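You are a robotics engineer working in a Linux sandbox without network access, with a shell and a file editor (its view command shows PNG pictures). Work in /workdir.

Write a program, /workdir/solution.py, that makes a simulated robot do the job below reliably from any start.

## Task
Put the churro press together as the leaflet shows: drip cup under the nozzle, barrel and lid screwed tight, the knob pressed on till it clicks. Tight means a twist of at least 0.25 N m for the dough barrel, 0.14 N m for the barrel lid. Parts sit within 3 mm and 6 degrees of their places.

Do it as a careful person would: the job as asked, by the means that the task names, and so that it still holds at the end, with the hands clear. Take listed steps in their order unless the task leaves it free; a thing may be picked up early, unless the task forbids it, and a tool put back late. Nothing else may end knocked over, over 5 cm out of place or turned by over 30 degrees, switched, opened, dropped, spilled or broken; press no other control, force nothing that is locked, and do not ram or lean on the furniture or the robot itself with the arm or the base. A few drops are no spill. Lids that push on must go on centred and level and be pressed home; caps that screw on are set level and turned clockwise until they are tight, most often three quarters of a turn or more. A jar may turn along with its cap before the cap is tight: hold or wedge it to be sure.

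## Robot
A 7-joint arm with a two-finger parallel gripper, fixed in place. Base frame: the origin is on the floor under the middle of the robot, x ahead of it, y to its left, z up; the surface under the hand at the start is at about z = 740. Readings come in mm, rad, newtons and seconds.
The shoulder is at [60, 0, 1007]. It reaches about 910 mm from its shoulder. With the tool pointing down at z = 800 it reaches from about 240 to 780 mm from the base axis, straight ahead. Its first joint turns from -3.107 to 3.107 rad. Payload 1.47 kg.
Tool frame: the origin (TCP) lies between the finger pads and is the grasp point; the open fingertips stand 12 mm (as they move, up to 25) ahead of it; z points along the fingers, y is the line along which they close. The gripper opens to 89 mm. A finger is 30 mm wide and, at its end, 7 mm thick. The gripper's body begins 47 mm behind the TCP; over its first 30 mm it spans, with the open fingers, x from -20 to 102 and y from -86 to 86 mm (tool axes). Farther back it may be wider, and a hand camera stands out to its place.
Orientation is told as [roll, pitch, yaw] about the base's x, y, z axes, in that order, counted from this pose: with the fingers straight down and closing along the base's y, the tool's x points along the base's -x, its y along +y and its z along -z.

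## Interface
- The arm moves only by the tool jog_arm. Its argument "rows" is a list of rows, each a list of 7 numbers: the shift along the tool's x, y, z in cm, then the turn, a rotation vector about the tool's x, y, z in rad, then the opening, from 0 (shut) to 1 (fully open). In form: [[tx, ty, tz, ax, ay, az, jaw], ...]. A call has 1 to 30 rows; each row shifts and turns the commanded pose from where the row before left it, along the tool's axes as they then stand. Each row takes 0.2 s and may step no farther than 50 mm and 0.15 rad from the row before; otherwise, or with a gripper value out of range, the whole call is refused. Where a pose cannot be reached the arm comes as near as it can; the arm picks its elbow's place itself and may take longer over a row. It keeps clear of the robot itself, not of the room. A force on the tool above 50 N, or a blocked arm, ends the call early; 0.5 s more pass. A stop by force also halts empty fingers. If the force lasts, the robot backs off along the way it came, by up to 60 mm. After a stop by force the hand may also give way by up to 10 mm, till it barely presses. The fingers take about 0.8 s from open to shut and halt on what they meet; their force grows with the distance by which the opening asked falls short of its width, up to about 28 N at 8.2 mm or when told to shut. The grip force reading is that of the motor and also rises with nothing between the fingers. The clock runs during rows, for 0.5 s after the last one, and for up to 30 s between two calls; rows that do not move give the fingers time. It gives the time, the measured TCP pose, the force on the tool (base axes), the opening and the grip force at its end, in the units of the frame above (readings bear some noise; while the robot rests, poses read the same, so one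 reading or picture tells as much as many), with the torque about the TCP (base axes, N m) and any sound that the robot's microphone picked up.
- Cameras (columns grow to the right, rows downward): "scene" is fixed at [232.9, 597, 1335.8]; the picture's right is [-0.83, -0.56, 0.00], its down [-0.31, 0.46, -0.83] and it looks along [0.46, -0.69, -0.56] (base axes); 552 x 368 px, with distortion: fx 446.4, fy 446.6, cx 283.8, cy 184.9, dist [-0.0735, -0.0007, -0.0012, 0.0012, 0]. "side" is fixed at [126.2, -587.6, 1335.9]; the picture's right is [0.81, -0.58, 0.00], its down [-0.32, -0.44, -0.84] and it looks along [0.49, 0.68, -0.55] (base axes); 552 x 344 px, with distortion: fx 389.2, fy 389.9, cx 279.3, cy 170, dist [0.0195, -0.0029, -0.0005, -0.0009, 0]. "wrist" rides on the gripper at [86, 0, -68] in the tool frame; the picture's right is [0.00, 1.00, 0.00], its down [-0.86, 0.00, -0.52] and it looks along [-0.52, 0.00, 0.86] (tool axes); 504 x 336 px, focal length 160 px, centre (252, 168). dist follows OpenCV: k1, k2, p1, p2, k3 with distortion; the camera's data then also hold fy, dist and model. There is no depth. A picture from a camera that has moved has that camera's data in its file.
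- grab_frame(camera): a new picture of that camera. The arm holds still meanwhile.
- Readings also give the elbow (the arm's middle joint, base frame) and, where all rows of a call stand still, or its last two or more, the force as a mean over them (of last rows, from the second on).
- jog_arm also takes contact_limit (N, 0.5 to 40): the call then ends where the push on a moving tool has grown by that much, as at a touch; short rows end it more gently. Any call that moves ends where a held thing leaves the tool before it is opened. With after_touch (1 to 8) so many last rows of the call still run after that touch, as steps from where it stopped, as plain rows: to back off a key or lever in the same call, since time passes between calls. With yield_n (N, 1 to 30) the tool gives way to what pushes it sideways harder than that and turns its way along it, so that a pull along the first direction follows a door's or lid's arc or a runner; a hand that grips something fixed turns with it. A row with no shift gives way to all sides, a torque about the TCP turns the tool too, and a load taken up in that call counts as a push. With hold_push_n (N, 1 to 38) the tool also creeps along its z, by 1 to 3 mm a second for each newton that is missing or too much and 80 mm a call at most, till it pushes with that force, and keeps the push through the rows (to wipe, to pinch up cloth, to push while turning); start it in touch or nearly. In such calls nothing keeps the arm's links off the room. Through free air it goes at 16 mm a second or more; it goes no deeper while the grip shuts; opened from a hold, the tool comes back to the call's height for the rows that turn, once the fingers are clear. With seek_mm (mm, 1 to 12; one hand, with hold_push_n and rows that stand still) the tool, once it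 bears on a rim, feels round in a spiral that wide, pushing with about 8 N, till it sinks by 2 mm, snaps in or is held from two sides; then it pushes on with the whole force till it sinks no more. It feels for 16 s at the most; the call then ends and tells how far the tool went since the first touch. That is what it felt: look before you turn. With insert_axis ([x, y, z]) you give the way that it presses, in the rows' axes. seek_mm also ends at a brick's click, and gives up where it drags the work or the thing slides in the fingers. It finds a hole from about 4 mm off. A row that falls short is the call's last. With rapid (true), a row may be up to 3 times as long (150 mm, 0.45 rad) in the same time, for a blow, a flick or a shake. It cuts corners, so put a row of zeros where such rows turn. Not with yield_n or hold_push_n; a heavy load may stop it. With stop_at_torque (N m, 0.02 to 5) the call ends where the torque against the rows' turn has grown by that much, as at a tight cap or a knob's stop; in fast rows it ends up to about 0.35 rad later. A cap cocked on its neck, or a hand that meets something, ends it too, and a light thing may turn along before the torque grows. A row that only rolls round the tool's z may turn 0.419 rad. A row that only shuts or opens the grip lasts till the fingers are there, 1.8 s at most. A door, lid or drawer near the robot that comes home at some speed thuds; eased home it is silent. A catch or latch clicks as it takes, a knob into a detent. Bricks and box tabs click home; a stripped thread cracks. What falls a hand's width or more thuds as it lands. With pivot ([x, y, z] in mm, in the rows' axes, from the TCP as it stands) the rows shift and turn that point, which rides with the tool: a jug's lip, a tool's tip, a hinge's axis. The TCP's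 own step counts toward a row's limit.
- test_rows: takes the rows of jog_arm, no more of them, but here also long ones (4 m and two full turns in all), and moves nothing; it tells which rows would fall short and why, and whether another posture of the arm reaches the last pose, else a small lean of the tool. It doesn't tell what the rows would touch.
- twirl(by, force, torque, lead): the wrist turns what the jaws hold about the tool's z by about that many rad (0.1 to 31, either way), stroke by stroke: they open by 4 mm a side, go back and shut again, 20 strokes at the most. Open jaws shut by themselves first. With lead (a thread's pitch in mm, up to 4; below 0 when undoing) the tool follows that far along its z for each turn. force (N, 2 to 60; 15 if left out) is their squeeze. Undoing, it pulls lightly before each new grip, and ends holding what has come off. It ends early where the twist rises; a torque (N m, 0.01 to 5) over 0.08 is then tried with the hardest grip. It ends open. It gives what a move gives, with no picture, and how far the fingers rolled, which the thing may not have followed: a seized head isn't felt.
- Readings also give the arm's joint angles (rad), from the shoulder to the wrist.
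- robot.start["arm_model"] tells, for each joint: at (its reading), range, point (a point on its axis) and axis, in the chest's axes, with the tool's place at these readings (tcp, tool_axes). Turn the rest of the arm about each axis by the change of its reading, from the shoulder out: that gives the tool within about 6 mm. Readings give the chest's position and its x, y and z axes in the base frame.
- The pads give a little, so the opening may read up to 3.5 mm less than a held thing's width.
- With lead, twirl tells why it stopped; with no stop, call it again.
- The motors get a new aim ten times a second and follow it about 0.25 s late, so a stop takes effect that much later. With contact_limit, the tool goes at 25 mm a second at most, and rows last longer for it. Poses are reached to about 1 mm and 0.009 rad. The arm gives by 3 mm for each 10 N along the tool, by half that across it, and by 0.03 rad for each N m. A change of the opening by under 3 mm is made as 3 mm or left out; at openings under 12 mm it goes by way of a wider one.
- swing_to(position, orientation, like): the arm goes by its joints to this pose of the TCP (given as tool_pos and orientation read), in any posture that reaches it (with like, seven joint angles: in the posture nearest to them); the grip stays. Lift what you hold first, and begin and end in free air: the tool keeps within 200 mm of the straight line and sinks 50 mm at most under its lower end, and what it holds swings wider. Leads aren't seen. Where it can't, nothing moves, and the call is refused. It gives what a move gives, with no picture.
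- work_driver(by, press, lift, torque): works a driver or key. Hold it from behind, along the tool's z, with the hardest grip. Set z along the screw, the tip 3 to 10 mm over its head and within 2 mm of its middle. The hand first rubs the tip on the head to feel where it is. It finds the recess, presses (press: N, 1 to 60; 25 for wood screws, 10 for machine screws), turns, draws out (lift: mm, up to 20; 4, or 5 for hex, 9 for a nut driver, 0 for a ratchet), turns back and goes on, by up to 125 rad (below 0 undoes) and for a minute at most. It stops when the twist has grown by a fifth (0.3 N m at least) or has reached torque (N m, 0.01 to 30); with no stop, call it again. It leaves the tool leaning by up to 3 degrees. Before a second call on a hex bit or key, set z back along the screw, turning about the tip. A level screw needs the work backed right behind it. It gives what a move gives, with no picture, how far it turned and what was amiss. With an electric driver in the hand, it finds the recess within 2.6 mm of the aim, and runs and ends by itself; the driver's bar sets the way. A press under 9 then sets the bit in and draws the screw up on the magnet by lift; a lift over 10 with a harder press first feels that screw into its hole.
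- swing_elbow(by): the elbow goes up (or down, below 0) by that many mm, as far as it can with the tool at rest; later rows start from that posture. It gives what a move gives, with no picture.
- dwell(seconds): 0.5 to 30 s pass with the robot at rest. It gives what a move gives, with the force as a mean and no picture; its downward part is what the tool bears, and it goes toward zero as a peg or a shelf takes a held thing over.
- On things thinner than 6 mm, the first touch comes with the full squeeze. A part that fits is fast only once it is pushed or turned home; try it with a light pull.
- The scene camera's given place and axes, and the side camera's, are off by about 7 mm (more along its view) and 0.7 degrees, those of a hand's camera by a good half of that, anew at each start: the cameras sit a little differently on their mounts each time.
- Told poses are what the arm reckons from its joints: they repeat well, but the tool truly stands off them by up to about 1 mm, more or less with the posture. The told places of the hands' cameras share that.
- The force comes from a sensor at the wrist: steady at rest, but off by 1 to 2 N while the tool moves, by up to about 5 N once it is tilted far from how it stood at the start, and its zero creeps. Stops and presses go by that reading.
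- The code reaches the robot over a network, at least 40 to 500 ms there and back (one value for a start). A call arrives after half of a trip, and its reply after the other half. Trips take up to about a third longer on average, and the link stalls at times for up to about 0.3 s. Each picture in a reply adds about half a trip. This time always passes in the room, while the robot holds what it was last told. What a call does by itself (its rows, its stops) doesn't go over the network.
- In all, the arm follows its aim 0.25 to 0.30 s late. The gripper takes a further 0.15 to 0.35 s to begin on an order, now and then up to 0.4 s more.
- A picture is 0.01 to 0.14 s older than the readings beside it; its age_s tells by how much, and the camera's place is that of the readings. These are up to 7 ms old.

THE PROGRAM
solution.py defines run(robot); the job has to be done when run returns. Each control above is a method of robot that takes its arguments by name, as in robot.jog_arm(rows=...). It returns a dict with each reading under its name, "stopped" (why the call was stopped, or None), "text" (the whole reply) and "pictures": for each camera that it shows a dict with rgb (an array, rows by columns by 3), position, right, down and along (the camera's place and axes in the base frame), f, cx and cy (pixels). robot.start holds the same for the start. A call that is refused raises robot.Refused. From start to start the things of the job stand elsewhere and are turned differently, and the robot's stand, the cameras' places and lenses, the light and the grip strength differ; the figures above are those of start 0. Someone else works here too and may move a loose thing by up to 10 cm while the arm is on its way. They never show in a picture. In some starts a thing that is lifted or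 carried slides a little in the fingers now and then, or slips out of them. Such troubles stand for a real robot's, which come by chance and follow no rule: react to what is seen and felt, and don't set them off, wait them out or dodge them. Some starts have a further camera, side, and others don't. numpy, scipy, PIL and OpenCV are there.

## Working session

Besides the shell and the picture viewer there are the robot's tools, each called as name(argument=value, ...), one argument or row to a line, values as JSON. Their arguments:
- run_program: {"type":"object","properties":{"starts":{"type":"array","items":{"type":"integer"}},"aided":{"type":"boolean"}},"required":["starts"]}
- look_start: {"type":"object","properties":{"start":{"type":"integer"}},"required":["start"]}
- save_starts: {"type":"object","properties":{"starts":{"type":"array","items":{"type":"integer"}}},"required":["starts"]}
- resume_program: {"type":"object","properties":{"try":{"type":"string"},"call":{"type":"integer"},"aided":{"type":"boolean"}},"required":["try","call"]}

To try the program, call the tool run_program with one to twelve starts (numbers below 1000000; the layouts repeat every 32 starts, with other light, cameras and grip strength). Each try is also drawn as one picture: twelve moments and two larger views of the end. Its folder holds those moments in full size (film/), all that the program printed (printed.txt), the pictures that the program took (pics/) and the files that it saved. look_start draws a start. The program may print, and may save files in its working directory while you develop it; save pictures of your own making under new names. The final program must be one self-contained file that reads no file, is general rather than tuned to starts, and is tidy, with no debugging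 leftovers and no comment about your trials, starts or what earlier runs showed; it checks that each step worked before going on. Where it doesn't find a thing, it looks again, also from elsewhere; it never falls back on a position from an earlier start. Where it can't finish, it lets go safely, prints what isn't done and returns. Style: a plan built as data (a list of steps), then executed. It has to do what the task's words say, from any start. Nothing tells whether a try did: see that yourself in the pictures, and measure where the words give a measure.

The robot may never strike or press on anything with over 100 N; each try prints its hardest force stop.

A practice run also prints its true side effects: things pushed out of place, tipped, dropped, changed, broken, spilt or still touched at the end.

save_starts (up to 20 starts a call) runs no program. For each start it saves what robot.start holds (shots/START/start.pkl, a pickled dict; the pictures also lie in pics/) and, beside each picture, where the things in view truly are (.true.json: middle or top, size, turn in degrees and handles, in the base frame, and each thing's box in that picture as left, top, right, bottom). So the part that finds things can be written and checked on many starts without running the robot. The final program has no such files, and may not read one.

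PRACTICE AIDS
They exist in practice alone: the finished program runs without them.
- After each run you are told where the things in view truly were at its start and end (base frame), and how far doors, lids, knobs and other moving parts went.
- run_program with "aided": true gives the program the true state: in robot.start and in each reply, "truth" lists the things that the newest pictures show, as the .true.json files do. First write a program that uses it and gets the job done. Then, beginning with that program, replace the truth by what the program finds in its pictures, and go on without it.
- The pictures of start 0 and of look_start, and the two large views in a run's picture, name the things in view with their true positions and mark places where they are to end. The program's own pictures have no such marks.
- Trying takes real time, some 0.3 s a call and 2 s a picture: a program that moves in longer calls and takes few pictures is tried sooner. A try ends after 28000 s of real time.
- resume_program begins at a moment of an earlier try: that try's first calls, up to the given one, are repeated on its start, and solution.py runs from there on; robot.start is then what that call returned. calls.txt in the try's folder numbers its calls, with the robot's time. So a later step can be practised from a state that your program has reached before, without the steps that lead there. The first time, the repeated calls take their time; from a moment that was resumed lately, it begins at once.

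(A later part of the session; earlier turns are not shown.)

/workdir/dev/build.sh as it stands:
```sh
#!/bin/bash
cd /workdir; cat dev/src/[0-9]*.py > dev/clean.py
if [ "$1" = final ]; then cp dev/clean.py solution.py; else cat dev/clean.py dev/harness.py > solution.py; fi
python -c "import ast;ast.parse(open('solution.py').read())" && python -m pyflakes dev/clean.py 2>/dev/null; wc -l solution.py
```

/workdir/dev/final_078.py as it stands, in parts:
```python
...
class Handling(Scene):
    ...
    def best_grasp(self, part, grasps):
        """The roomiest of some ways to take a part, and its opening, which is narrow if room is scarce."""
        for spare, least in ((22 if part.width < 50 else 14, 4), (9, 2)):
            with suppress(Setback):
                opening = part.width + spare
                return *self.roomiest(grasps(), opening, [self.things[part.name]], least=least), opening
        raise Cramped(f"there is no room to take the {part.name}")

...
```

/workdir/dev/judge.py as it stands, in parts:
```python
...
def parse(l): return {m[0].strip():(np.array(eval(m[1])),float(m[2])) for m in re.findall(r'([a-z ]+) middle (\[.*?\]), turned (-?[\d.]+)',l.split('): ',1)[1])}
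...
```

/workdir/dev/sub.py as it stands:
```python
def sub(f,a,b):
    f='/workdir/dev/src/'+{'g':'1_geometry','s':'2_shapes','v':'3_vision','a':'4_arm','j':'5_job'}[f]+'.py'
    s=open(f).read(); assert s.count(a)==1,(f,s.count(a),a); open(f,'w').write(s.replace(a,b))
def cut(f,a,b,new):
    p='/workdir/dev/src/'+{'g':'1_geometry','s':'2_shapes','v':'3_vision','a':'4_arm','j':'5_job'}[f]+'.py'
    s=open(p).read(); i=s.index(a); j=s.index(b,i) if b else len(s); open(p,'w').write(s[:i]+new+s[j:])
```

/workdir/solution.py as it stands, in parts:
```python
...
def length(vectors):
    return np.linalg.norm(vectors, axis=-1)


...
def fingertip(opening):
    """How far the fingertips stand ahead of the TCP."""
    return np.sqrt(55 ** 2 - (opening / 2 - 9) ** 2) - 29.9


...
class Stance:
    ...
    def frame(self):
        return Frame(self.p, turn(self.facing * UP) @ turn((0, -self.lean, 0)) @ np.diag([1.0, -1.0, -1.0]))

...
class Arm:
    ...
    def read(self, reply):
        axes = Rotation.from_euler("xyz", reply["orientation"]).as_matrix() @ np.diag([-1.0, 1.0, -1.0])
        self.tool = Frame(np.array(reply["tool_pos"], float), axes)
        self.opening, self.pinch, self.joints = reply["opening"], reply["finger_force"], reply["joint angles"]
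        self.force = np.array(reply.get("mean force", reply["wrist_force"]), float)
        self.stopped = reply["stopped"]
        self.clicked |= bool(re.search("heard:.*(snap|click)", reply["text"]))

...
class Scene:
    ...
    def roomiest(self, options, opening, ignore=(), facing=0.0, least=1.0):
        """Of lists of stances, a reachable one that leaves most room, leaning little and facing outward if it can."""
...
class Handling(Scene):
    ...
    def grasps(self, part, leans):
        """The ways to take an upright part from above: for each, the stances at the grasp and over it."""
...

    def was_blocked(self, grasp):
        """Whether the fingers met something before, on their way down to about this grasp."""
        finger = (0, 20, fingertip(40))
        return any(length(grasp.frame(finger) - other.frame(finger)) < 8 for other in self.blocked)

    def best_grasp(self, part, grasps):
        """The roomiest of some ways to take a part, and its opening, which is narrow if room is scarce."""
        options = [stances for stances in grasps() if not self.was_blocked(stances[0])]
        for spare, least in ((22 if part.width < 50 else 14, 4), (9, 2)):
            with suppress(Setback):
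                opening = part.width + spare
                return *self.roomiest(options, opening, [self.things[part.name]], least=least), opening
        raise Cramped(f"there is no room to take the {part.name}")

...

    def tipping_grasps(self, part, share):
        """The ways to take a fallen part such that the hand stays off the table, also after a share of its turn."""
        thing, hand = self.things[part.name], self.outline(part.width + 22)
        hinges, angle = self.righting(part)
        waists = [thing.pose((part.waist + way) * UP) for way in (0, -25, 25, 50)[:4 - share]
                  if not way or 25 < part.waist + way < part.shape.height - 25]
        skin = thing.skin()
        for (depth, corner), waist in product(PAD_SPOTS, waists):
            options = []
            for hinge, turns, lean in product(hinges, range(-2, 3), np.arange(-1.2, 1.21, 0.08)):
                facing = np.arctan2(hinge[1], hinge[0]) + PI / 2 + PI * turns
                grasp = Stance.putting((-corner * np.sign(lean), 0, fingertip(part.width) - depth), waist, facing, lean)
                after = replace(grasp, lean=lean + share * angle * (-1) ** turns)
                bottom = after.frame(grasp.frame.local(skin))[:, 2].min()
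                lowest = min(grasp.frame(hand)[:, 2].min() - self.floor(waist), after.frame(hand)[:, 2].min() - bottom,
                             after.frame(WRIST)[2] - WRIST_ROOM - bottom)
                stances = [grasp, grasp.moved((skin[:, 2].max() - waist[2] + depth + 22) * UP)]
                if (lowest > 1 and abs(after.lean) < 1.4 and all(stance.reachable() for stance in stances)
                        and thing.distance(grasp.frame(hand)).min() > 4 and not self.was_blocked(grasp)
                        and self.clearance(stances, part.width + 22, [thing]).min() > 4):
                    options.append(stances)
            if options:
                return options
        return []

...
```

```bash
cd /workdir && cat > /tmp/ed.py <<'EOF'
exec(open('/workdir/dev/sub.py').read())
sub('j','''    def was_blocked(self, grasp):
        """Whether the fingers met something before, on their way down to about this grasp."""
        finger = (0, 20, fingertip(40))
        return any(length(grasp.frame(finger) - other.frame(finger)) < 8 for other in self.blocked)

''','')
sub('j','''        options = [stances for stances in grasps() if not self.was_blocked(stances[0])]
''','')
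sub('j','''self.roomiest(options, opening, [self.things''','''self.roomiest(grasps(), opening, [self.things''')
sub('j','''    def tipping_grasps(self, part, share):
''','''    def was_blocked(self, grasp):
        """Whether the fingers met something before, on their way down to about this grasp."""
        finger = (0, 20, fingertip(40))
        return any(length(grasp.frame(finger) - other.frame(finger)) < 8 for other in self.blocked)

    def tipping_grasps(self, part, share):
''')
EOF
python /tmp/ed.py; dev/build.sh final; awk 'length>120{print FILENAME": "FNR}' solution.py; diff dev/final_078.py solution.py | grep '^[<>]' | cut -c1-125; cp solution.py dev/final_096.py; rm -rf dev/src_096; cp -r dev/src dev/src_096; md5sum solution.py
```

```text
1990 solution.py
< TRAY_FLOOR, TRAY_GREY = 4.0, (108, 111, 114)
> PLATE_TOP, TRAY_FLOOR, TRAY_GREY = 14.0, 4.0, (108, 111, 114)
<         """Swings to a stance with the elbow up and the other joints near the middle of their ranges."""
>         """Swings to a stance with the elbow up and the other joints near mid-range; False if there is no way there."""
<         self.read(self.robot.swing_to(position=goal.p.tolist(), orientation=angles.tolist(), like=ELBOW_UP))
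>         try:
>             self.read(self.robot.swing_to(position=goal.p.tolist(), orientation=angles.tolist(), like=ELBOW_UP))
>         except self.robot.Refused:
>             return False
>         return True
>         self.blocked = []       # the grasps at which the fingers met something on their way down
<         for base, height in [(tray, TRAY_FLOOR) for tray in self.trays] + [(self.stand, STAND.solids[0].top)]:
>         for base, height in [(tray, TRAY_FLOOR) for tray in self.trays] + [(self.stand, PLATE_TOP)]:
<                 return self.arm.unwind(ALOFT)
>                 if self.arm.unwind(ALOFT):
>                     return
>                 # A flipped wrist can be swung back only while the hand points along the forearm.
>                 self.arm.move(Stance.putting(WRIST, self.arm.tool(WRIST), azimuth(self.arm.tool.p), 1.45))
>                 if self.arm.unwind(ALOFT):
>                     return
>         elif thing.pose.tilt > PI - 0.2:
>             on_head = turn(np.cross(UP, thing.pose.R[:, 2])) @ thing.pose.R
>             thing.pose = Frame(thing.middle + thing.shape.height / 2 * UP, on_head)
<         bottom = thing.skin()[:, 2].min()
<         gap = min((self.floor(thing.middle) - bottom, TABLE + thing.shape.rest - bottom), key=abs)
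>         gap = self.floor(thing.middle) - thing.skin()[:, 2].min()
>         gap = min((gap, gap + thing.shape.rest - TRAY_FLOOR), key=abs)
> # Where the pads may take a fallen part, the best first: how far from their tips, and how far toward their lower corner.
> PAD_SPOTS = ((12, 0), (8, 0), (4, 0), (1, 0), (3, 9), (0, 9), (-4, 9))
>     def lies_flat(self, thing):
>         """Whether the thing is the ring and lies right on a floor, where the fingertips can't pass under its edge."""
>         return thing.shape is RING and thing.skin()[:, 2].min() - self.floor(thing.pose.p) < 4
> 
>         elif self.lies_flat(thing):
>             # It would roll under fingers that lean.
>             leans = (0.0,)
>             self.blocked.append(grasp)
<             if thing in self.doubted:
<                 self.examine(thing)
<             elif thing.fallen:
<                 self.turn_up(part)
<             else:
<                 thing.pose = Frame.upright(thing.middle - part.shape.height / 2 * UP, thing.pose.yaw)
<                 try:
>             try:
>                 if thing in self.doubted:
>                     self.examine(thing)
>                 elif thing.fallen:
>                     self.turn_up(part)
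>                 else:
>                     thing.pose = Frame.upright(thing.middle - part.shape.height / 2 * UP, thing.pose.yaw)
<                 except Cramped:
>             except Cramped:
>                 if self.lies_flat(thing):
>                     self.drag_out(part)
>                 elif thing.fallen:
>                     raise
>                 else:
<                 if self.held:
<                     return
>             if self.held:
>                 return
>     def drags(self, part):
>         """The shifts along its floor that bring the ring to where the hand can take it, the shortest first."""
>         thing = self.things[part.name]
>         others = [other for other in self.obstacles() if other is not thing]
>         grasps = list(self.grasps(part, LEANS))
>         for way, angle in product((15, 30, 45, 60, 90), np.arange(16) * PI / 8):
>             shift = way * heading(angle)
>             swept = thing.skin() + np.linspace(0.3, 1, 4)[:, None, None] * shift
>             if (min(other.distance(swept).min() for other in others) > 0
>                     and (self.floor(circle(thing.pose.p + shift, 8, 4)[0]) == thing.pose.p[2]).all()):
>                 with suppress(Setback):
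>                     moved = [[stance.moved(shift) for stance in stances] for stances in grasps]
>                     self.roomiest(moved, part.width + 9, [thing], least=5)
>                     yield shift, angle
> 
>     def drag_out(self, part):
>         """Hooks a corner of the shut fingertips into the ring, and drags it out of a cramped place."""
>         thing = self.things[part.name]
>         thing.pose = Frame.upright(np.r_[thing.middle[:2], self.floor(thing.middle)])
>         self.doubted.add(thing)
>         for shift, angle in self.drags(part):
>             options, outward = [], azimuth(thing.pose.p)
>             for lean, side in product((0.45, -0.45), (0, 0.6, -0.6, 1.2, -1.2)):
>                 facing = outward + wrap(angle + side + PI * (lean > 0) - outward)
>                 corner = thing.pose.p + 2 * UP + 7 * heading(angle + side)
>                 hook = Stance.putting((-15 * np.sign(lean), 0, fingertip(0)), corner, facing, lean)
>                 options.append([hook, hook.moved(25 * UP), hook.moved(shift + 7 * heading(angle))])
>             try:
>                 hook, hover, end = self.roomiest(options, 0, [thing], least=1.5)
>             except Setback:
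>                 continue
>             self.arm.grip(0)
>             self.travel(hover)
>             self.arm.settle(hover)
>             self.arm.feel(hook.p - self.arm.tool.p, 2.0, 3.0)
>             self.arm.feel(end.p - hook.p, 2.0, 5.0)
>             thing.pose = Frame(thing.pose.p + shift, thing.pose.R)
>             return self.rise(25)
>         raise Cramped(f"there is no room to take the {part.name}")
> 
>     def was_blocked(self, grasp):
>         """Whether the fingers met something before, on their way down to about this grasp."""
>         finger = (0, 20, fingertip(40))
>         return any(length(grasp.frame(finger) - other.frame(finger)) < 8 for other in self.blocked)
> 
<         for depth, waist in product((12, 8, 4, 1, -4), waists):
>         for (depth, corner), waist in product(PAD_SPOTS, waists):
<                 grasp = Stance.putting((0, 0, fingertip(part.width) - depth), waist, facing, lean)
>                 grasp = Stance.putting((-corner * np.sign(lean), 0, fingertip(part.width) - depth), waist, facing, lean)
<                         and thing.distance(grasp.frame(hand)).min() > 4
>                         and thing.distance(grasp.frame(hand)).min() > 4 and not self.was_blocked(grasp)
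689027dd475d76569e66e1337f795895  solution.py
```

run_program(
  starts=[822,823,824,825,826,827,828,829,830,831,832,833],
)

```text
start 822: the program ran to its end; ended at 507 s after 250 calls; force stops 0; side effects: none; picture: runs/096_start822/film.png
truly, at the start (base frame, mm): press stand middle [687.0, -45.0, 787.0], turned -138.0 degrees; drip cup middle [574.0, -228.0, 753.0], turned -90.0 degrees; star nozzle middle [585.0, 255.0, 753.0], turned -90.0 degrees; sealing ring middle [585.0, 168.0, 755.0], turned -90.0 degrees; plunger middle [705.0, 165.0, 827.0], turned -90.0 degrees; cross handle middle [664.0, -274.0, 753.0], turned -90.0 degrees; dough barrel middle [705.0, 250.0, 799.0], turned -90.0 degrees; barrel lid middle [574.0, -315.0, 753.0], turned -90.0 degrees; top knob middle [731.0, -274.0, 756.0], turned -90.0 degrees; grey spares tray middle [649.0, -274.0, 746.0], turned -90.0 degrees
truly, at the end (base frame, mm): press stand middle [687.0, -45.0, 787.0], turned -138.0 degrees; drip cup middle [698.0, -59.0, 763.0], turned -41.0 degrees; star nozzle middle [698.0, -59.0, 809.0], turned 176.0 degrees; sealing ring middle [698.0, -58.0, 821.0], turned 174.0 degrees; plunger middle [699.0, -58.0, 907.0], turned -110.0 degrees; cross handle middle [698.0, -58.0, 973.0], turned 41.0 degrees; dough barrel middle [699.0, -58.0, 879.0], turned -141.0 degrees; barrel lid middle [699.0, -58.0, 933.0], turned -55.0 degrees; top knob middle [699.0, -58.0, 994.0], turned -97.0 degrees; grey parts tray middle [645.0, 210.0, 746.0], turned -90.0 degrees

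start 823: the program ran to its end; ended at 541 s after 274 calls; force stops 0; side effects: none; picture: runs/096_start823/film.png
truly, at the start (base frame, mm): press stand middle [712.0, 10.0, 787.0], turned 98.0 degrees; drip cup middle [570.0, -175.0, 753.0], turned -90.0 degrees; star nozzle middle [585.0, 305.0, 753.0], turned -90.0 degrees; sealing ring middle [585.0, 218.0, 755.0], turned -90.0 degrees; plunger middle [705.0, 215.0, 827.0], turned -90.0 degrees; cross handle middle [660.0, -220.0, 753.0], turned -90.0 degrees; dough barrel middle [705.0, 300.0, 799.0], turned -90.0 degrees; barrel lid middle [570.0, -262.0, 753.0], turned -90.0 degrees; top knob middle [727.0, -220.0, 756.0], turned -90.0 degrees
truly, at the end (base frame, mm): press stand middle [688.0, 8.0, 787.0], turned 98.0 degrees; drip cup middle [672.0, 6.0, 763.0], turned -45.0 degrees; star nozzle middle [671.0, 5.0, 809.0], turned -177.0 degrees; sealing ring middle [671.0, 5.0, 821.0], turned -176.0 degrees; plunger middle [671.0, 6.0, 907.0], turned -106.0 degrees; cross handle middle [672.0, 6.0, 973.0], turned -82.0 degrees; dough barrel middle [671.0, 6.0, 879.0], turned -81.0 degrees; barrel lid middle [671.0, 6.0, 933.0], turned -36.0 degrees; top knob middle [671.0, 6.0, 994.0], turned -81.0 degrees; grey spares tray middle [645.0, -220.0, 746.0], turned -90.0 degrees; grey parts tray middle [646.0, 260.0, 746.0], turned -90.0 degrees
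While trying to lay the sealing ring on the nozzle: the arm was stopped: stopped in row 3: the held thing left the tool; the commanded pose is now the measured one

start 824: the program ran to its end; ended at 524 s after 246 calls; force stops 0; side effects: none; picture: runs/096_start824/film.png
truly, at the start (base frame, mm): press stand middle [638.0, -53.0, 787.0], turned -91.0 degrees; drip cup middle [570.0, -225.0, 753.0], turned -90.0 degrees; star nozzle middle [588.0, 260.0, 753.0], turned -91.0 degrees; sealing ring middle [586.0, 173.0, 755.0], turned -91.0 degrees; plunger middle [706.0, 168.0, 827.0], turned -91.0 degrees; cross handle middle [660.0, -270.0, 753.0], turned -90.0 degrees; dough barrel middle [708.0, 252.0, 799.0], turned -91.0 degrees; barrel lid middle [570.0, -312.0, 753.0], turned -90.0 degrees; top knob middle [727.0, -270.0, 756.0], turned -90.0 degrees
truly, at the end (base frame, mm): press stand middle [638.0, -53.0, 787.0], turned -91.0 degrees; drip cup middle [655.0, -52.0, 763.0], turned -123.0 degrees; star nozzle middle [656.0, -53.0, 809.0], turned -156.0 degrees; sealing ring middle [655.0, -53.0, 821.0], turned 174.0 degrees; plunger middle [655.0, -53.0, 907.0], turned -110.0 degrees; cross handle middle [655.0, -53.0, 973.0], turned -91.0 degrees; dough barrel middle [655.0, -53.0, 879.0], turned -138.0 degrees; barrel lid middle [655.0, -53.0, 933.0], turned -53.0 degrees; top knob middle [655.0, -53.0, 994.0], turned -90.0 degrees; grey parts tray middle [647.0, 214.0, 746.0], turned -91.0 degrees; grey spares tray middle [645.0, -270.0, 746.0], turned -90.0 degrees

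start 825: the program ran to its end; ended at 542 s after 246 calls; force stops 0; side effects: none; picture: runs/096_start825/film.png
truly, at the start (base frame, mm): press stand middle [679.0, -13.0, 787.0], turned 22.0 degrees; drip cup middle [570.0, -225.0, 753.0], turned -90.0 degrees; star nozzle middle [585.0, 255.0, 753.0], turned -90.0 degrees; sealing ring middle [585.0, 168.0, 755.0], turned -90.0 degrees; plunger middle [705.0, 165.0, 827.0], turned -90.0 degrees; cross handle middle [660.0, -270.0, 753.0], turned -90.0 degrees; dough barrel middle [705.0, 250.0, 799.0], turned -90.0 degrees; barrel lid middle [570.0, -312.0, 753.0], turned -90.0 degrees; top knob middle [727.0, -270.0, 756.0], turned -90.0 degrees; grey parts tray middle [645.0, 210.0, 746.0], turned -90.0 degrees
truly, at the end (base frame, mm): press stand middle [679.0, -13.0, 787.0], turned 22.0 degrees; drip cup middle [672.0, 2.0, 763.0], turned -15.0 degrees; star nozzle middle [672.0, 3.0, 809.0], turned -148.0 degrees; sealing ring middle [672.0, 3.0, 821.0], turned -180.0 degrees; plunger middle [672.0, 3.0, 907.0], turned -105.0 degrees; cross handle middle [672.0, 3.0, 973.0], turned 21.0 degrees; dough barrel middle [672.0, 3.0, 879.0], turned -136.0 degrees; barrel lid middle [672.0, 3.0, 933.0], turned -45.0 degrees; top knob middle [672.0, 3.0, 994.0], turned -91.0 degrees; grey parts tray middle [645.0, 210.0, 746.0], turned -90.0 degrees; grey spares tray middle [645.0, -270.0, 746.0], turned -90.0 degrees

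start 826: the program ran to its end; ended at 628 s after 281 calls; force stops 0; side effects: none; picture: runs/096_start826/film.png
truly, at the start (base frame, mm): press stand middle [675.0, 102.0, 787.0], turned 17.0 degrees; drip cup middle [570.0, -125.0, 753.0], turned -90.0 degrees; star nozzle middle [572.0, 352.0, 753.0], turned -88.0 degrees; sealing ring middle [575.0, 265.0, 755.0], turned -88.0 degrees; plunger middle [695.0, 266.0, 827.0], turned -88.0 degrees; cross handle middle [660.0, -170.0, 753.0], turned -90.0 degrees; dough barrel middle [692.0, 351.0, 799.0], turned -88.0 degrees; barrel lid middle [570.0, -212.0, 753.0], turned -90.0 degrees; top knob middle [727.0, -170.0, 756.0], turned -90.0 degrees; grey parts tray middle [634.0, 309.0, 746.0], turned -88.0 degrees
truly, at the end (base frame, mm): press stand middle [597.0, 103.0, 787.0], turned 21.0 degrees; drip cup middle [591.0, 120.0, 763.0], turned -17.0 degrees; star nozzle middle [591.0, 119.0, 809.0], turned -167.0 degrees; sealing ring middle [592.0, 120.0, 821.0], turned -165.0 degrees; plunger middle [592.0, 120.0, 907.0], turned -95.0 degrees; cross handle middle [592.0, 119.0, 973.0], turned 20.0 degrees; dough barrel middle [591.0, 119.0, 879.0], turned -59.0 degrees; barrel lid middle [591.0, 119.0, 933.0], turned -70.0 degrees; top knob middle [592.0, 120.0, 994.0], turned -59.0 degrees; grey spares tray middle [645.0, -170.0, 746.0], turned -90.0 degrees
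While trying to measure the stand: the stand has moved
While trying to measure the stand: the stand has moved
While trying to screw the dough barrel tight: the arm was stopped: stopped in row 4: the held thing left the tool; the commanded pose is now the measured one

start 827: the program ran to its end; ended at 527 s after 265 calls; force stops 0; side effects: none; picture: runs/096_start827/film.png
truly, at the start (base frame, mm): press stand middle [665.0, -35.0, 787.0], turned -95.0 degrees; drip cup middle [570.0, -225.0, 753.0], turned -90.0 degrees; star nozzle middle [585.0, 255.0, 753.0], turned -90.0 degrees; sealing ring middle [585.0, 168.0, 755.0], turned -90.0 degrees; plunger middle [705.0, 165.0, 827.0], turned -90.0 degrees; cross handle middle [660.0, -270.0, 753.0], turned -90.0 degrees; dough barrel middle [705.0, 250.0, 799.0], turned -90.0 degrees; barrel lid middle [570.0, -312.0, 753.0], turned -90.0 degrees; top knob middle [727.0, -270.0, 756.0], turned -90.0 degrees; grey spares tray middle [645.0, -270.0, 746.0], turned -90.0 degrees
truly, at the end (base frame, mm): press stand middle [665.0, -35.0, 787.0], turned -95.0 degrees; drip cup middle [682.0, -37.0, 763.0], turned -38.0 degrees; star nozzle middle [682.0, -37.0, 809.0], turned -152.0 degrees; sealing ring middle [682.0, -37.0, 821.0], turned 176.0 degrees; plunger middle [682.0, -37.0, 907.0], turned -108.0 degrees; cross handle middle [682.0, -37.0, 973.0], turned 84.0 degrees; dough barrel middle [682.0, -37.0, 879.0], turned -134.0 degrees; barrel lid middle [682.0, -37.0, 933.0], turned -43.0 degrees; top knob middle [682.0, -37.0, 994.0], turned -66.0 degrees; grey parts tray middle [645.0, 210.0, 746.0], turned -90.0 degrees; grey spares tray middle [645.0, -270.0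, 746.0], turned -90.0 degrees

start 828: the program ran to its end; ended at 569 s after 247 calls; force stops 0; side effects: none; picture: runs/096_start828/film.png
truly, at the start (base frame, mm): press stand middle [636.0, 70.0, 787.0], turned -90.0 degrees; drip cup middle [571.0, -131.0, 753.0], turned -91.0 degrees; star nozzle middle [594.0, 360.0, 753.0], turned -93.0 degrees; sealing ring middle [588.0, 273.0, 755.0], turned -93.0 degrees; plunger middle [708.0, 263.0, 827.0], turned -93.0 degrees; cross handle middle [660.0, -177.0, 753.0], turned -91.0 degrees; dough barrel middle [713.0, 347.0, 799.0], turned -93.0 degrees; barrel lid middle [569.0, -218.0, 753.0], turned -91.0 degrees; top knob middle [727.0, -178.0, 756.0], turned -91.0 degrees; grey parts tray middle [651.0, 311.0, 746.0], turned -93.0 degrees
truly, at the end (base frame, mm): press stand middle [635.0, 70.0, 787.0], turned -90.0 degrees; drip cup middle [652.0, 70.0, 763.0], turned -105.0 degrees; star nozzle middle [653.0, 70.0, 809.0], turned -156.0 degrees; sealing ring middle [654.0, 70.0, 821.0], turned -174.0 degrees; plunger middle [652.0, 70.0, 907.0], turned -107.0 degrees; cross handle middle [653.0, 71.0, 973.0], turned 89.0 degrees; dough barrel middle [653.0, 70.0, 879.0], turned -77.0 degrees; barrel lid middle [653.0, 70.0, 933.0], turned -80.0 degrees; top knob middle [652.0, 70.0, 994.0], turned -80.0 degrees; grey spares tray middle [645.0, -177.0, 746.0], turned -91.0 degrees

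start 829: the program ran to its end; ended at 538 s after 257 calls; force stops 0; side effects: none; picture: runs/096_start829/film.png
truly, at the start (base frame, mm): press stand middle [700.0, -102.0, 787.0], turned -74.0 degrees; drip cup middle [570.0, -275.0, 753.0], turned -90.0 degrees; star nozzle middle [582.0, 204.0, 753.0], turned -87.0 degrees; sealing ring middle [586.0, 117.0, 755.0], turned -87.0 degrees; plunger middle [706.0, 120.0, 827.0], turned -87.0 degrees; cross handle middle [660.0, -320.0, 753.0], turned -90.0 degrees; dough barrel middle [702.0, 205.0, 799.0], turned -87.0 degrees; barrel lid middle [570.0, -362.0, 753.0], turned -90.0 degrees; top knob middle [727.0, -320.0, 756.0], turned -90.0 degrees; grey parts tray middle [644.0, 162.0, 746.0], turned -87.0 degrees
truly, at the end (base frame, mm): press stand middle [688.0, -101.0, 787.0], turned -73.0 degrees; drip cup middle [704.0, -95.0, 763.0], turned -18.0 degrees; star nozzle middle [705.0, -97.0, 809.0], turned 177.0 degrees; sealing ring middle [706.0, -96.0, 821.0], turned 172.0 degrees; plunger middle [705.0, -96.0, 907.0], turned -111.0 degrees; cross handle middle [705.0, -96.0, 973.0], turned -73.0 degrees; dough barrel middle [705.0, -96.0, 879.0], turned -136.0 degrees; barrel lid middle [705.0, -96.0, 933.0], turned -55.0 degrees; top knob middle [705.0, -96.0, 994.0], turned -96.0 degrees; grey parts tray middle [644.0, 162.0, 746.0], turned -87.0 degrees

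start 830: the program ran to its end; ended at 555 s after 238 calls; force stops 0; side effects: none; picture: runs/096_start830/film.png
truly, at the start (base frame, mm): press stand middle [636.0, -30.0, 787.0], turned -90.0 degrees; drip cup middle [570.0, -225.0, 753.0], turned -90.0 degrees; star nozzle middle [572.0, 261.0, 753.0], turned -90.0 degrees; sealing ring middle [571.0, 174.0, 755.0], turned -90.0 degrees; plunger middle [691.0, 171.0, 827.0], turned -90.0 degrees; cross handle middle [660.0, -270.0, 753.0], turned -90.0 degrees; dough barrel middle [692.0, 256.0, 799.0], turned -90.0 degrees; barrel lid middle [570.0, -312.0, 753.0], turned -90.0 degrees; top knob middle [727.0, -270.0, 756.0], turned -90.0 degrees; grey spares tray middle [645.0, -270.0, 746.0], turned -90.0 degrees
truly, at the end (base frame, mm): press stand middle [636.0, -30.0, 787.0], turned -90.0 degrees; drip cup middle [653.0, -30.0, 763.0], turned -33.0 degrees; star nozzle middle [653.0, -30.0, 809.0], turned -178.0 degrees; sealing ring middle [653.0, -29.0, 821.0], turned 175.0 degrees; plunger middle [654.0, -30.0, 907.0], turned -108.0 degrees; cross handle middle [654.0, -31.0, 973.0], turned -90.0 degrees; dough barrel middle [653.0, -30.0, 879.0], turned -138.0 degrees; barrel lid middle [653.0, -30.0, 933.0], turned -45.0 degrees; top knob middle [654.0, -30.0, 994.0], turned -96.0 degrees; grey parts tray middle [632.0, 216.0, 746.0], turned -90.0 degrees; grey spares tray middle [645.0, -270.0, 746.0], turned -90.0 degrees

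start 831: the program ran to its end; ended at 536 s after 240 calls; force stops 0; side effects: none; picture: runs/096_start831/film.png
truly, at the start (base frame, mm): press stand middle [689.0, -96.0, 787.0], turned -111.0 degrees; drip cup middle [570.0, -275.0, 753.0], turned -90.0 degrees; star nozzle middle [583.0, 202.0, 753.0], turned -89.0 degrees; sealing ring middle [584.0, 115.0, 755.0], turned -89.0 degrees; plunger middle [704.0, 114.0, 827.0], turned -89.0 degrees; cross handle middle [660.0, -320.0, 753.0], turned -90.0 degrees; dough barrel middle [703.0, 199.0, 799.0], turned -89.0 degrees; barrel lid middle [570.0, -362.0, 753.0], turned -90.0 degrees; top knob middle [727.0, -320.0, 756.0], turned -90.0 degrees; grey parts tray middle [644.0, 158.0, 746.0], turned -89.0 degrees
truly, at the end (base frame, mm): press stand middle [689.0, -96.0, 787.0], turned -111.0 degrees; drip cup middle [706.0, -102.0, 763.0], turned -123.0 degrees; star nozzle middle [706.0, -103.0, 809.0], turned 172.0 degrees; sealing ring middle [706.0, -103.0, 821.0], turned 171.0 degrees; plunger middle [706.0, -102.0, 907.0], turned -109.0 degrees; cross handle middle [707.0, -102.0, 973.0], turned 70.0 degrees; dough barrel middle [706.0, -102.0, 879.0], turned -134.0 degrees; barrel lid middle [706.0, -102.0, 933.0], turned -59.0 degrees; top knob middle [706.0, -102.0, 994.0], turned -96.0 degrees; grey parts tray middle [644.0, 158.0, 746.0], turned -89.0 degrees

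start 832: the program ran to its end; ended at 540 s after 247 calls; force stops 0; side effects: none; picture: runs/096_start832/film.png
truly, at the start (base frame, mm): press stand middle [635.0, -30.0, 787.0], turned -90.0 degrees; drip cup middle [570.0, -225.0, 753.0], turned -90.0 degrees; star nozzle middle [585.0, 255.0, 753.0], turned -90.0 degrees; sealing ring middle [585.0, 168.0, 755.0], turned -90.0 degrees; plunger middle [705.0, 165.0, 827.0], turned -90.0 degrees; cross handle middle [660.0, -270.0, 753.0], turned -90.0 degrees; dough barrel middle [705.0, 250.0, 799.0], turned -90.0 degrees; barrel lid middle [570.0, -312.0, 753.0], turned -90.0 degrees; top knob middle [727.0, -270.0, 756.0], turned -90.0 degrees; grey spares tray middle [645.0, -270.0, 746.0], turned -90.0 degrees
truly, at the end (base frame, mm): press stand middle [636.0, -30.0, 787.0], turned -90.0 degrees; drip cup middle [653.0, -29.0, 763.0], turned -124.0 degrees; star nozzle middle [653.0, -30.0, 809.0], turned -178.0 degrees; sealing ring middle [654.0, -31.0, 821.0], turned 176.0 degrees; plunger middle [653.0, -31.0, 907.0], turned -108.0 degrees; cross handle middle [654.0, -30.0, 973.0], turned -91.0 degrees; dough barrel middle [653.0, -30.0, 879.0], turned -137.0 degrees; barrel lid middle [653.0, -30.0, 933.0], turned -56.0 degrees; top knob middle [653.0, -31.0, 994.0], turned -98.0 degrees; grey parts tray middle [645.0, 210.0, 746.0], turned -90.0 degrees; grey spares tray middle [645.0, -270.0, 746.0], turned -90.0 degrees

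start 833: the program ran to its end; ended at 589 s after 251 calls; force stops 0; side effects: none; picture: runs/096_start833/film.png
truly, at the start (base frame, mm): press stand middle [636.0, -30.0, 787.0], turned -90.0 degrees; drip cup middle [570.0, -225.0, 753.0], turned -90.0 degrees; star nozzle middle [585.0, 255.0, 753.0], turned -90.0 degrees; sealing ring middle [585.0, 168.0, 755.0], turned -90.0 degrees; plunger middle [705.0, 165.0, 827.0], turned -90.0 degrees; cross handle middle [660.0, -270.0, 753.0], turned -90.0 degrees; dough barrel middle [705.0, 250.0, 799.0], turned -90.0 degrees; barrel lid middle [570.0, -312.0, 753.0], turned -90.0 degrees; top knob middle [727.0, -270.0, 756.0], turned -90.0 degrees; grey parts tray middle [645.0, 210.0, 746.0], turned -90.0 degrees
truly, at the end (base frame, mm): press stand middle [635.0, -30.0, 787.0], turned -90.0 degrees; drip cup middle [652.0, -30.0, 763.0], turned -35.0 degrees; star nozzle middle [653.0, -31.0, 809.0], turned -163.0 degrees; sealing ring middle [652.0, -30.0, 821.0], turned -178.0 degrees; plunger middle [653.0, -30.0, 907.0], turned -107.0 degrees; cross handle middle [653.0, -29.0, 973.0], turned -91.0 degrees; dough barrel middle [653.0, -30.0, 879.0], turned -133.0 degrees; barrel lid middle [653.0, -30.0, 933.0], turned -58.0 degrees; top knob middle [653.0, -30.0, 994.0], turned -92.0 degrees; grey parts tray middle [645.0, 210.0, 746.0], turned -90.0 degrees; grey spares tray middle [645.0, -270.0, 746.0], turned -90.0 degrees
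```

```bash
cd /workdir; md5sum solution.py dev/final_096.py; grep -nE "open\(|pickle|truth|aided|/workdir|TODO|debug|start [0-9]|trial" solution.py; grep -n "print(" solution.py; grep -c "Not done" runs/096_start8*/printed.txt | tr '\n' ' '; python - <<'EOF'
import ast,re
s=open('/workdir/solution.py').read(); t=ast.parse(s)
names=[n.name for n in ast.walk(t) if isinstance(n,(ast.FunctionDef,ast.ClassDef))]+[x.id for n in t.body if isinstance(n,ast.Assign) for g in n.targets for x in ast.walk(g) if isinstance(x,ast.Name)]
print('\nunused:',[n for n in set(names) if len(re.findall(r'\b'+n+r'\b',s))<2 and not n.startswith('__')])
EOF
```

```text
689027dd475d76569e66e1337f795895  solution.py
689027dd475d76569e66e1337f795895  dev/final_096.py
1977:            print(f"While trying to {step.what}: {trouble}")
1985:            print("Not done: " + "; ".join(left.what for left in PLAN[number:]))
1990:        print(f"While taking the hand away: {trouble}")
runs/096_start822/printed.txt:0 runs/096_start823/printed.txt:0 runs/096_start824/printed.txt:0 runs/096_start825/printed.txt:0 runs/096_start826/printed.txt:0 runs/096_start827/printed.txt:0 runs/096_start828/printed.txt:0 runs/096_start829/printed.txt:0 runs/096_start830/printed.txt:0 runs/096_start831/printed.txt:0 runs/096_start832/printed.txt:0 runs/096_start833/printed.txt:0 
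unused: []
```

View /workdir/runs/096_start826/film.png

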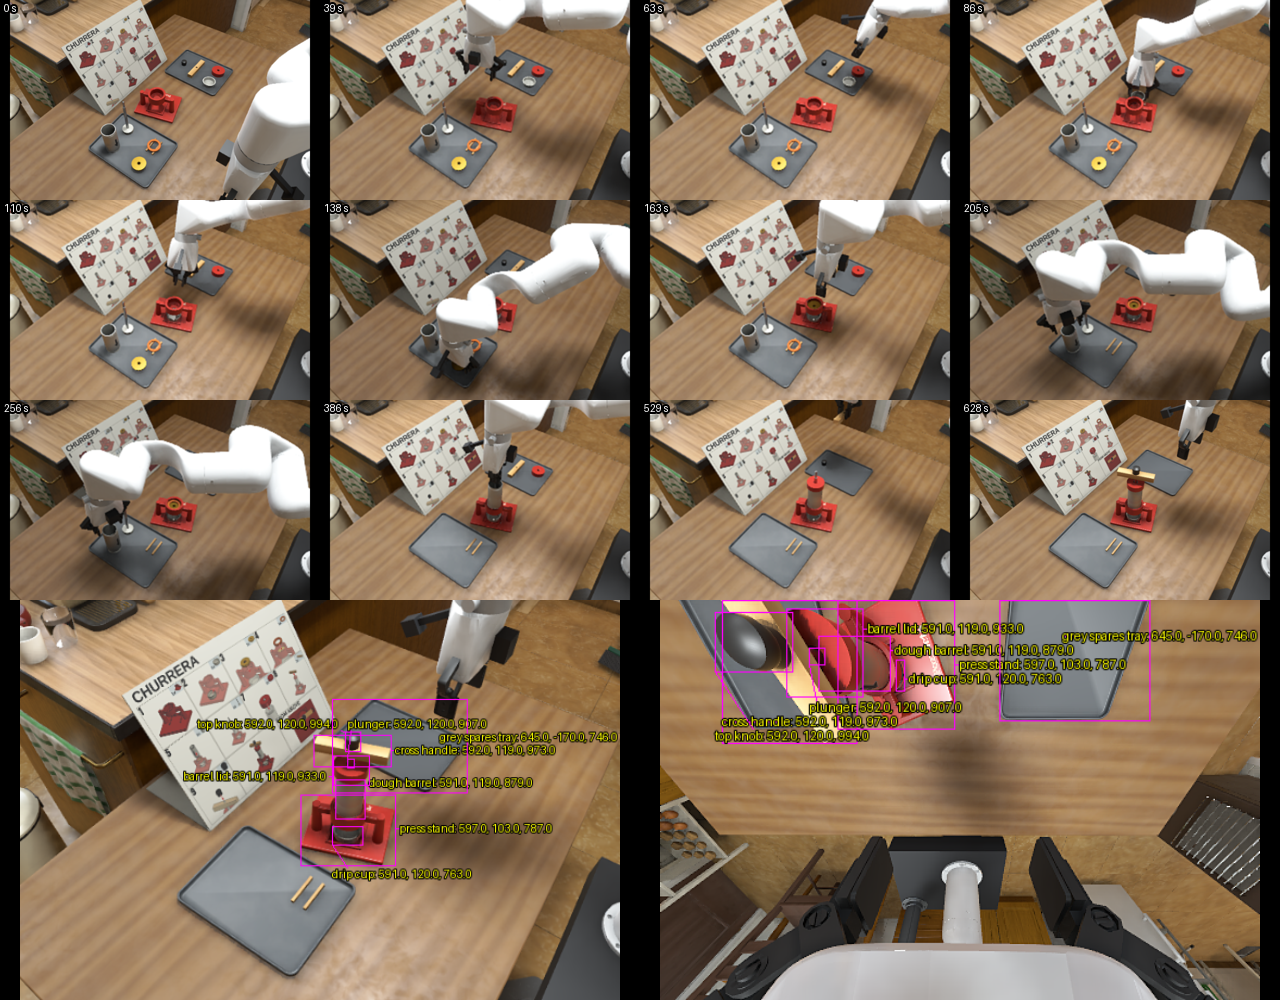

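```bash
cd /workdir && md5sum solution.py dev/final_096.py && python3 -c "import ast;ast.parse(open('solution.py').read());print('parses')" && grep -nE "open\(|truth|pickle|imwrite|imread" solution.py; ls runs | tail -14
```

```text
689027dd475d76569e66e1337f795895  solution.py
689027dd475d76569e66e1337f795895  dev/final_096.py
parses
094_start617
095_start607
096_start822
096_start823
096_start824
096_start825
096_start826
096_start827
096_start828
096_start829
096_start830
096_start831
096_start832
096_start833
```

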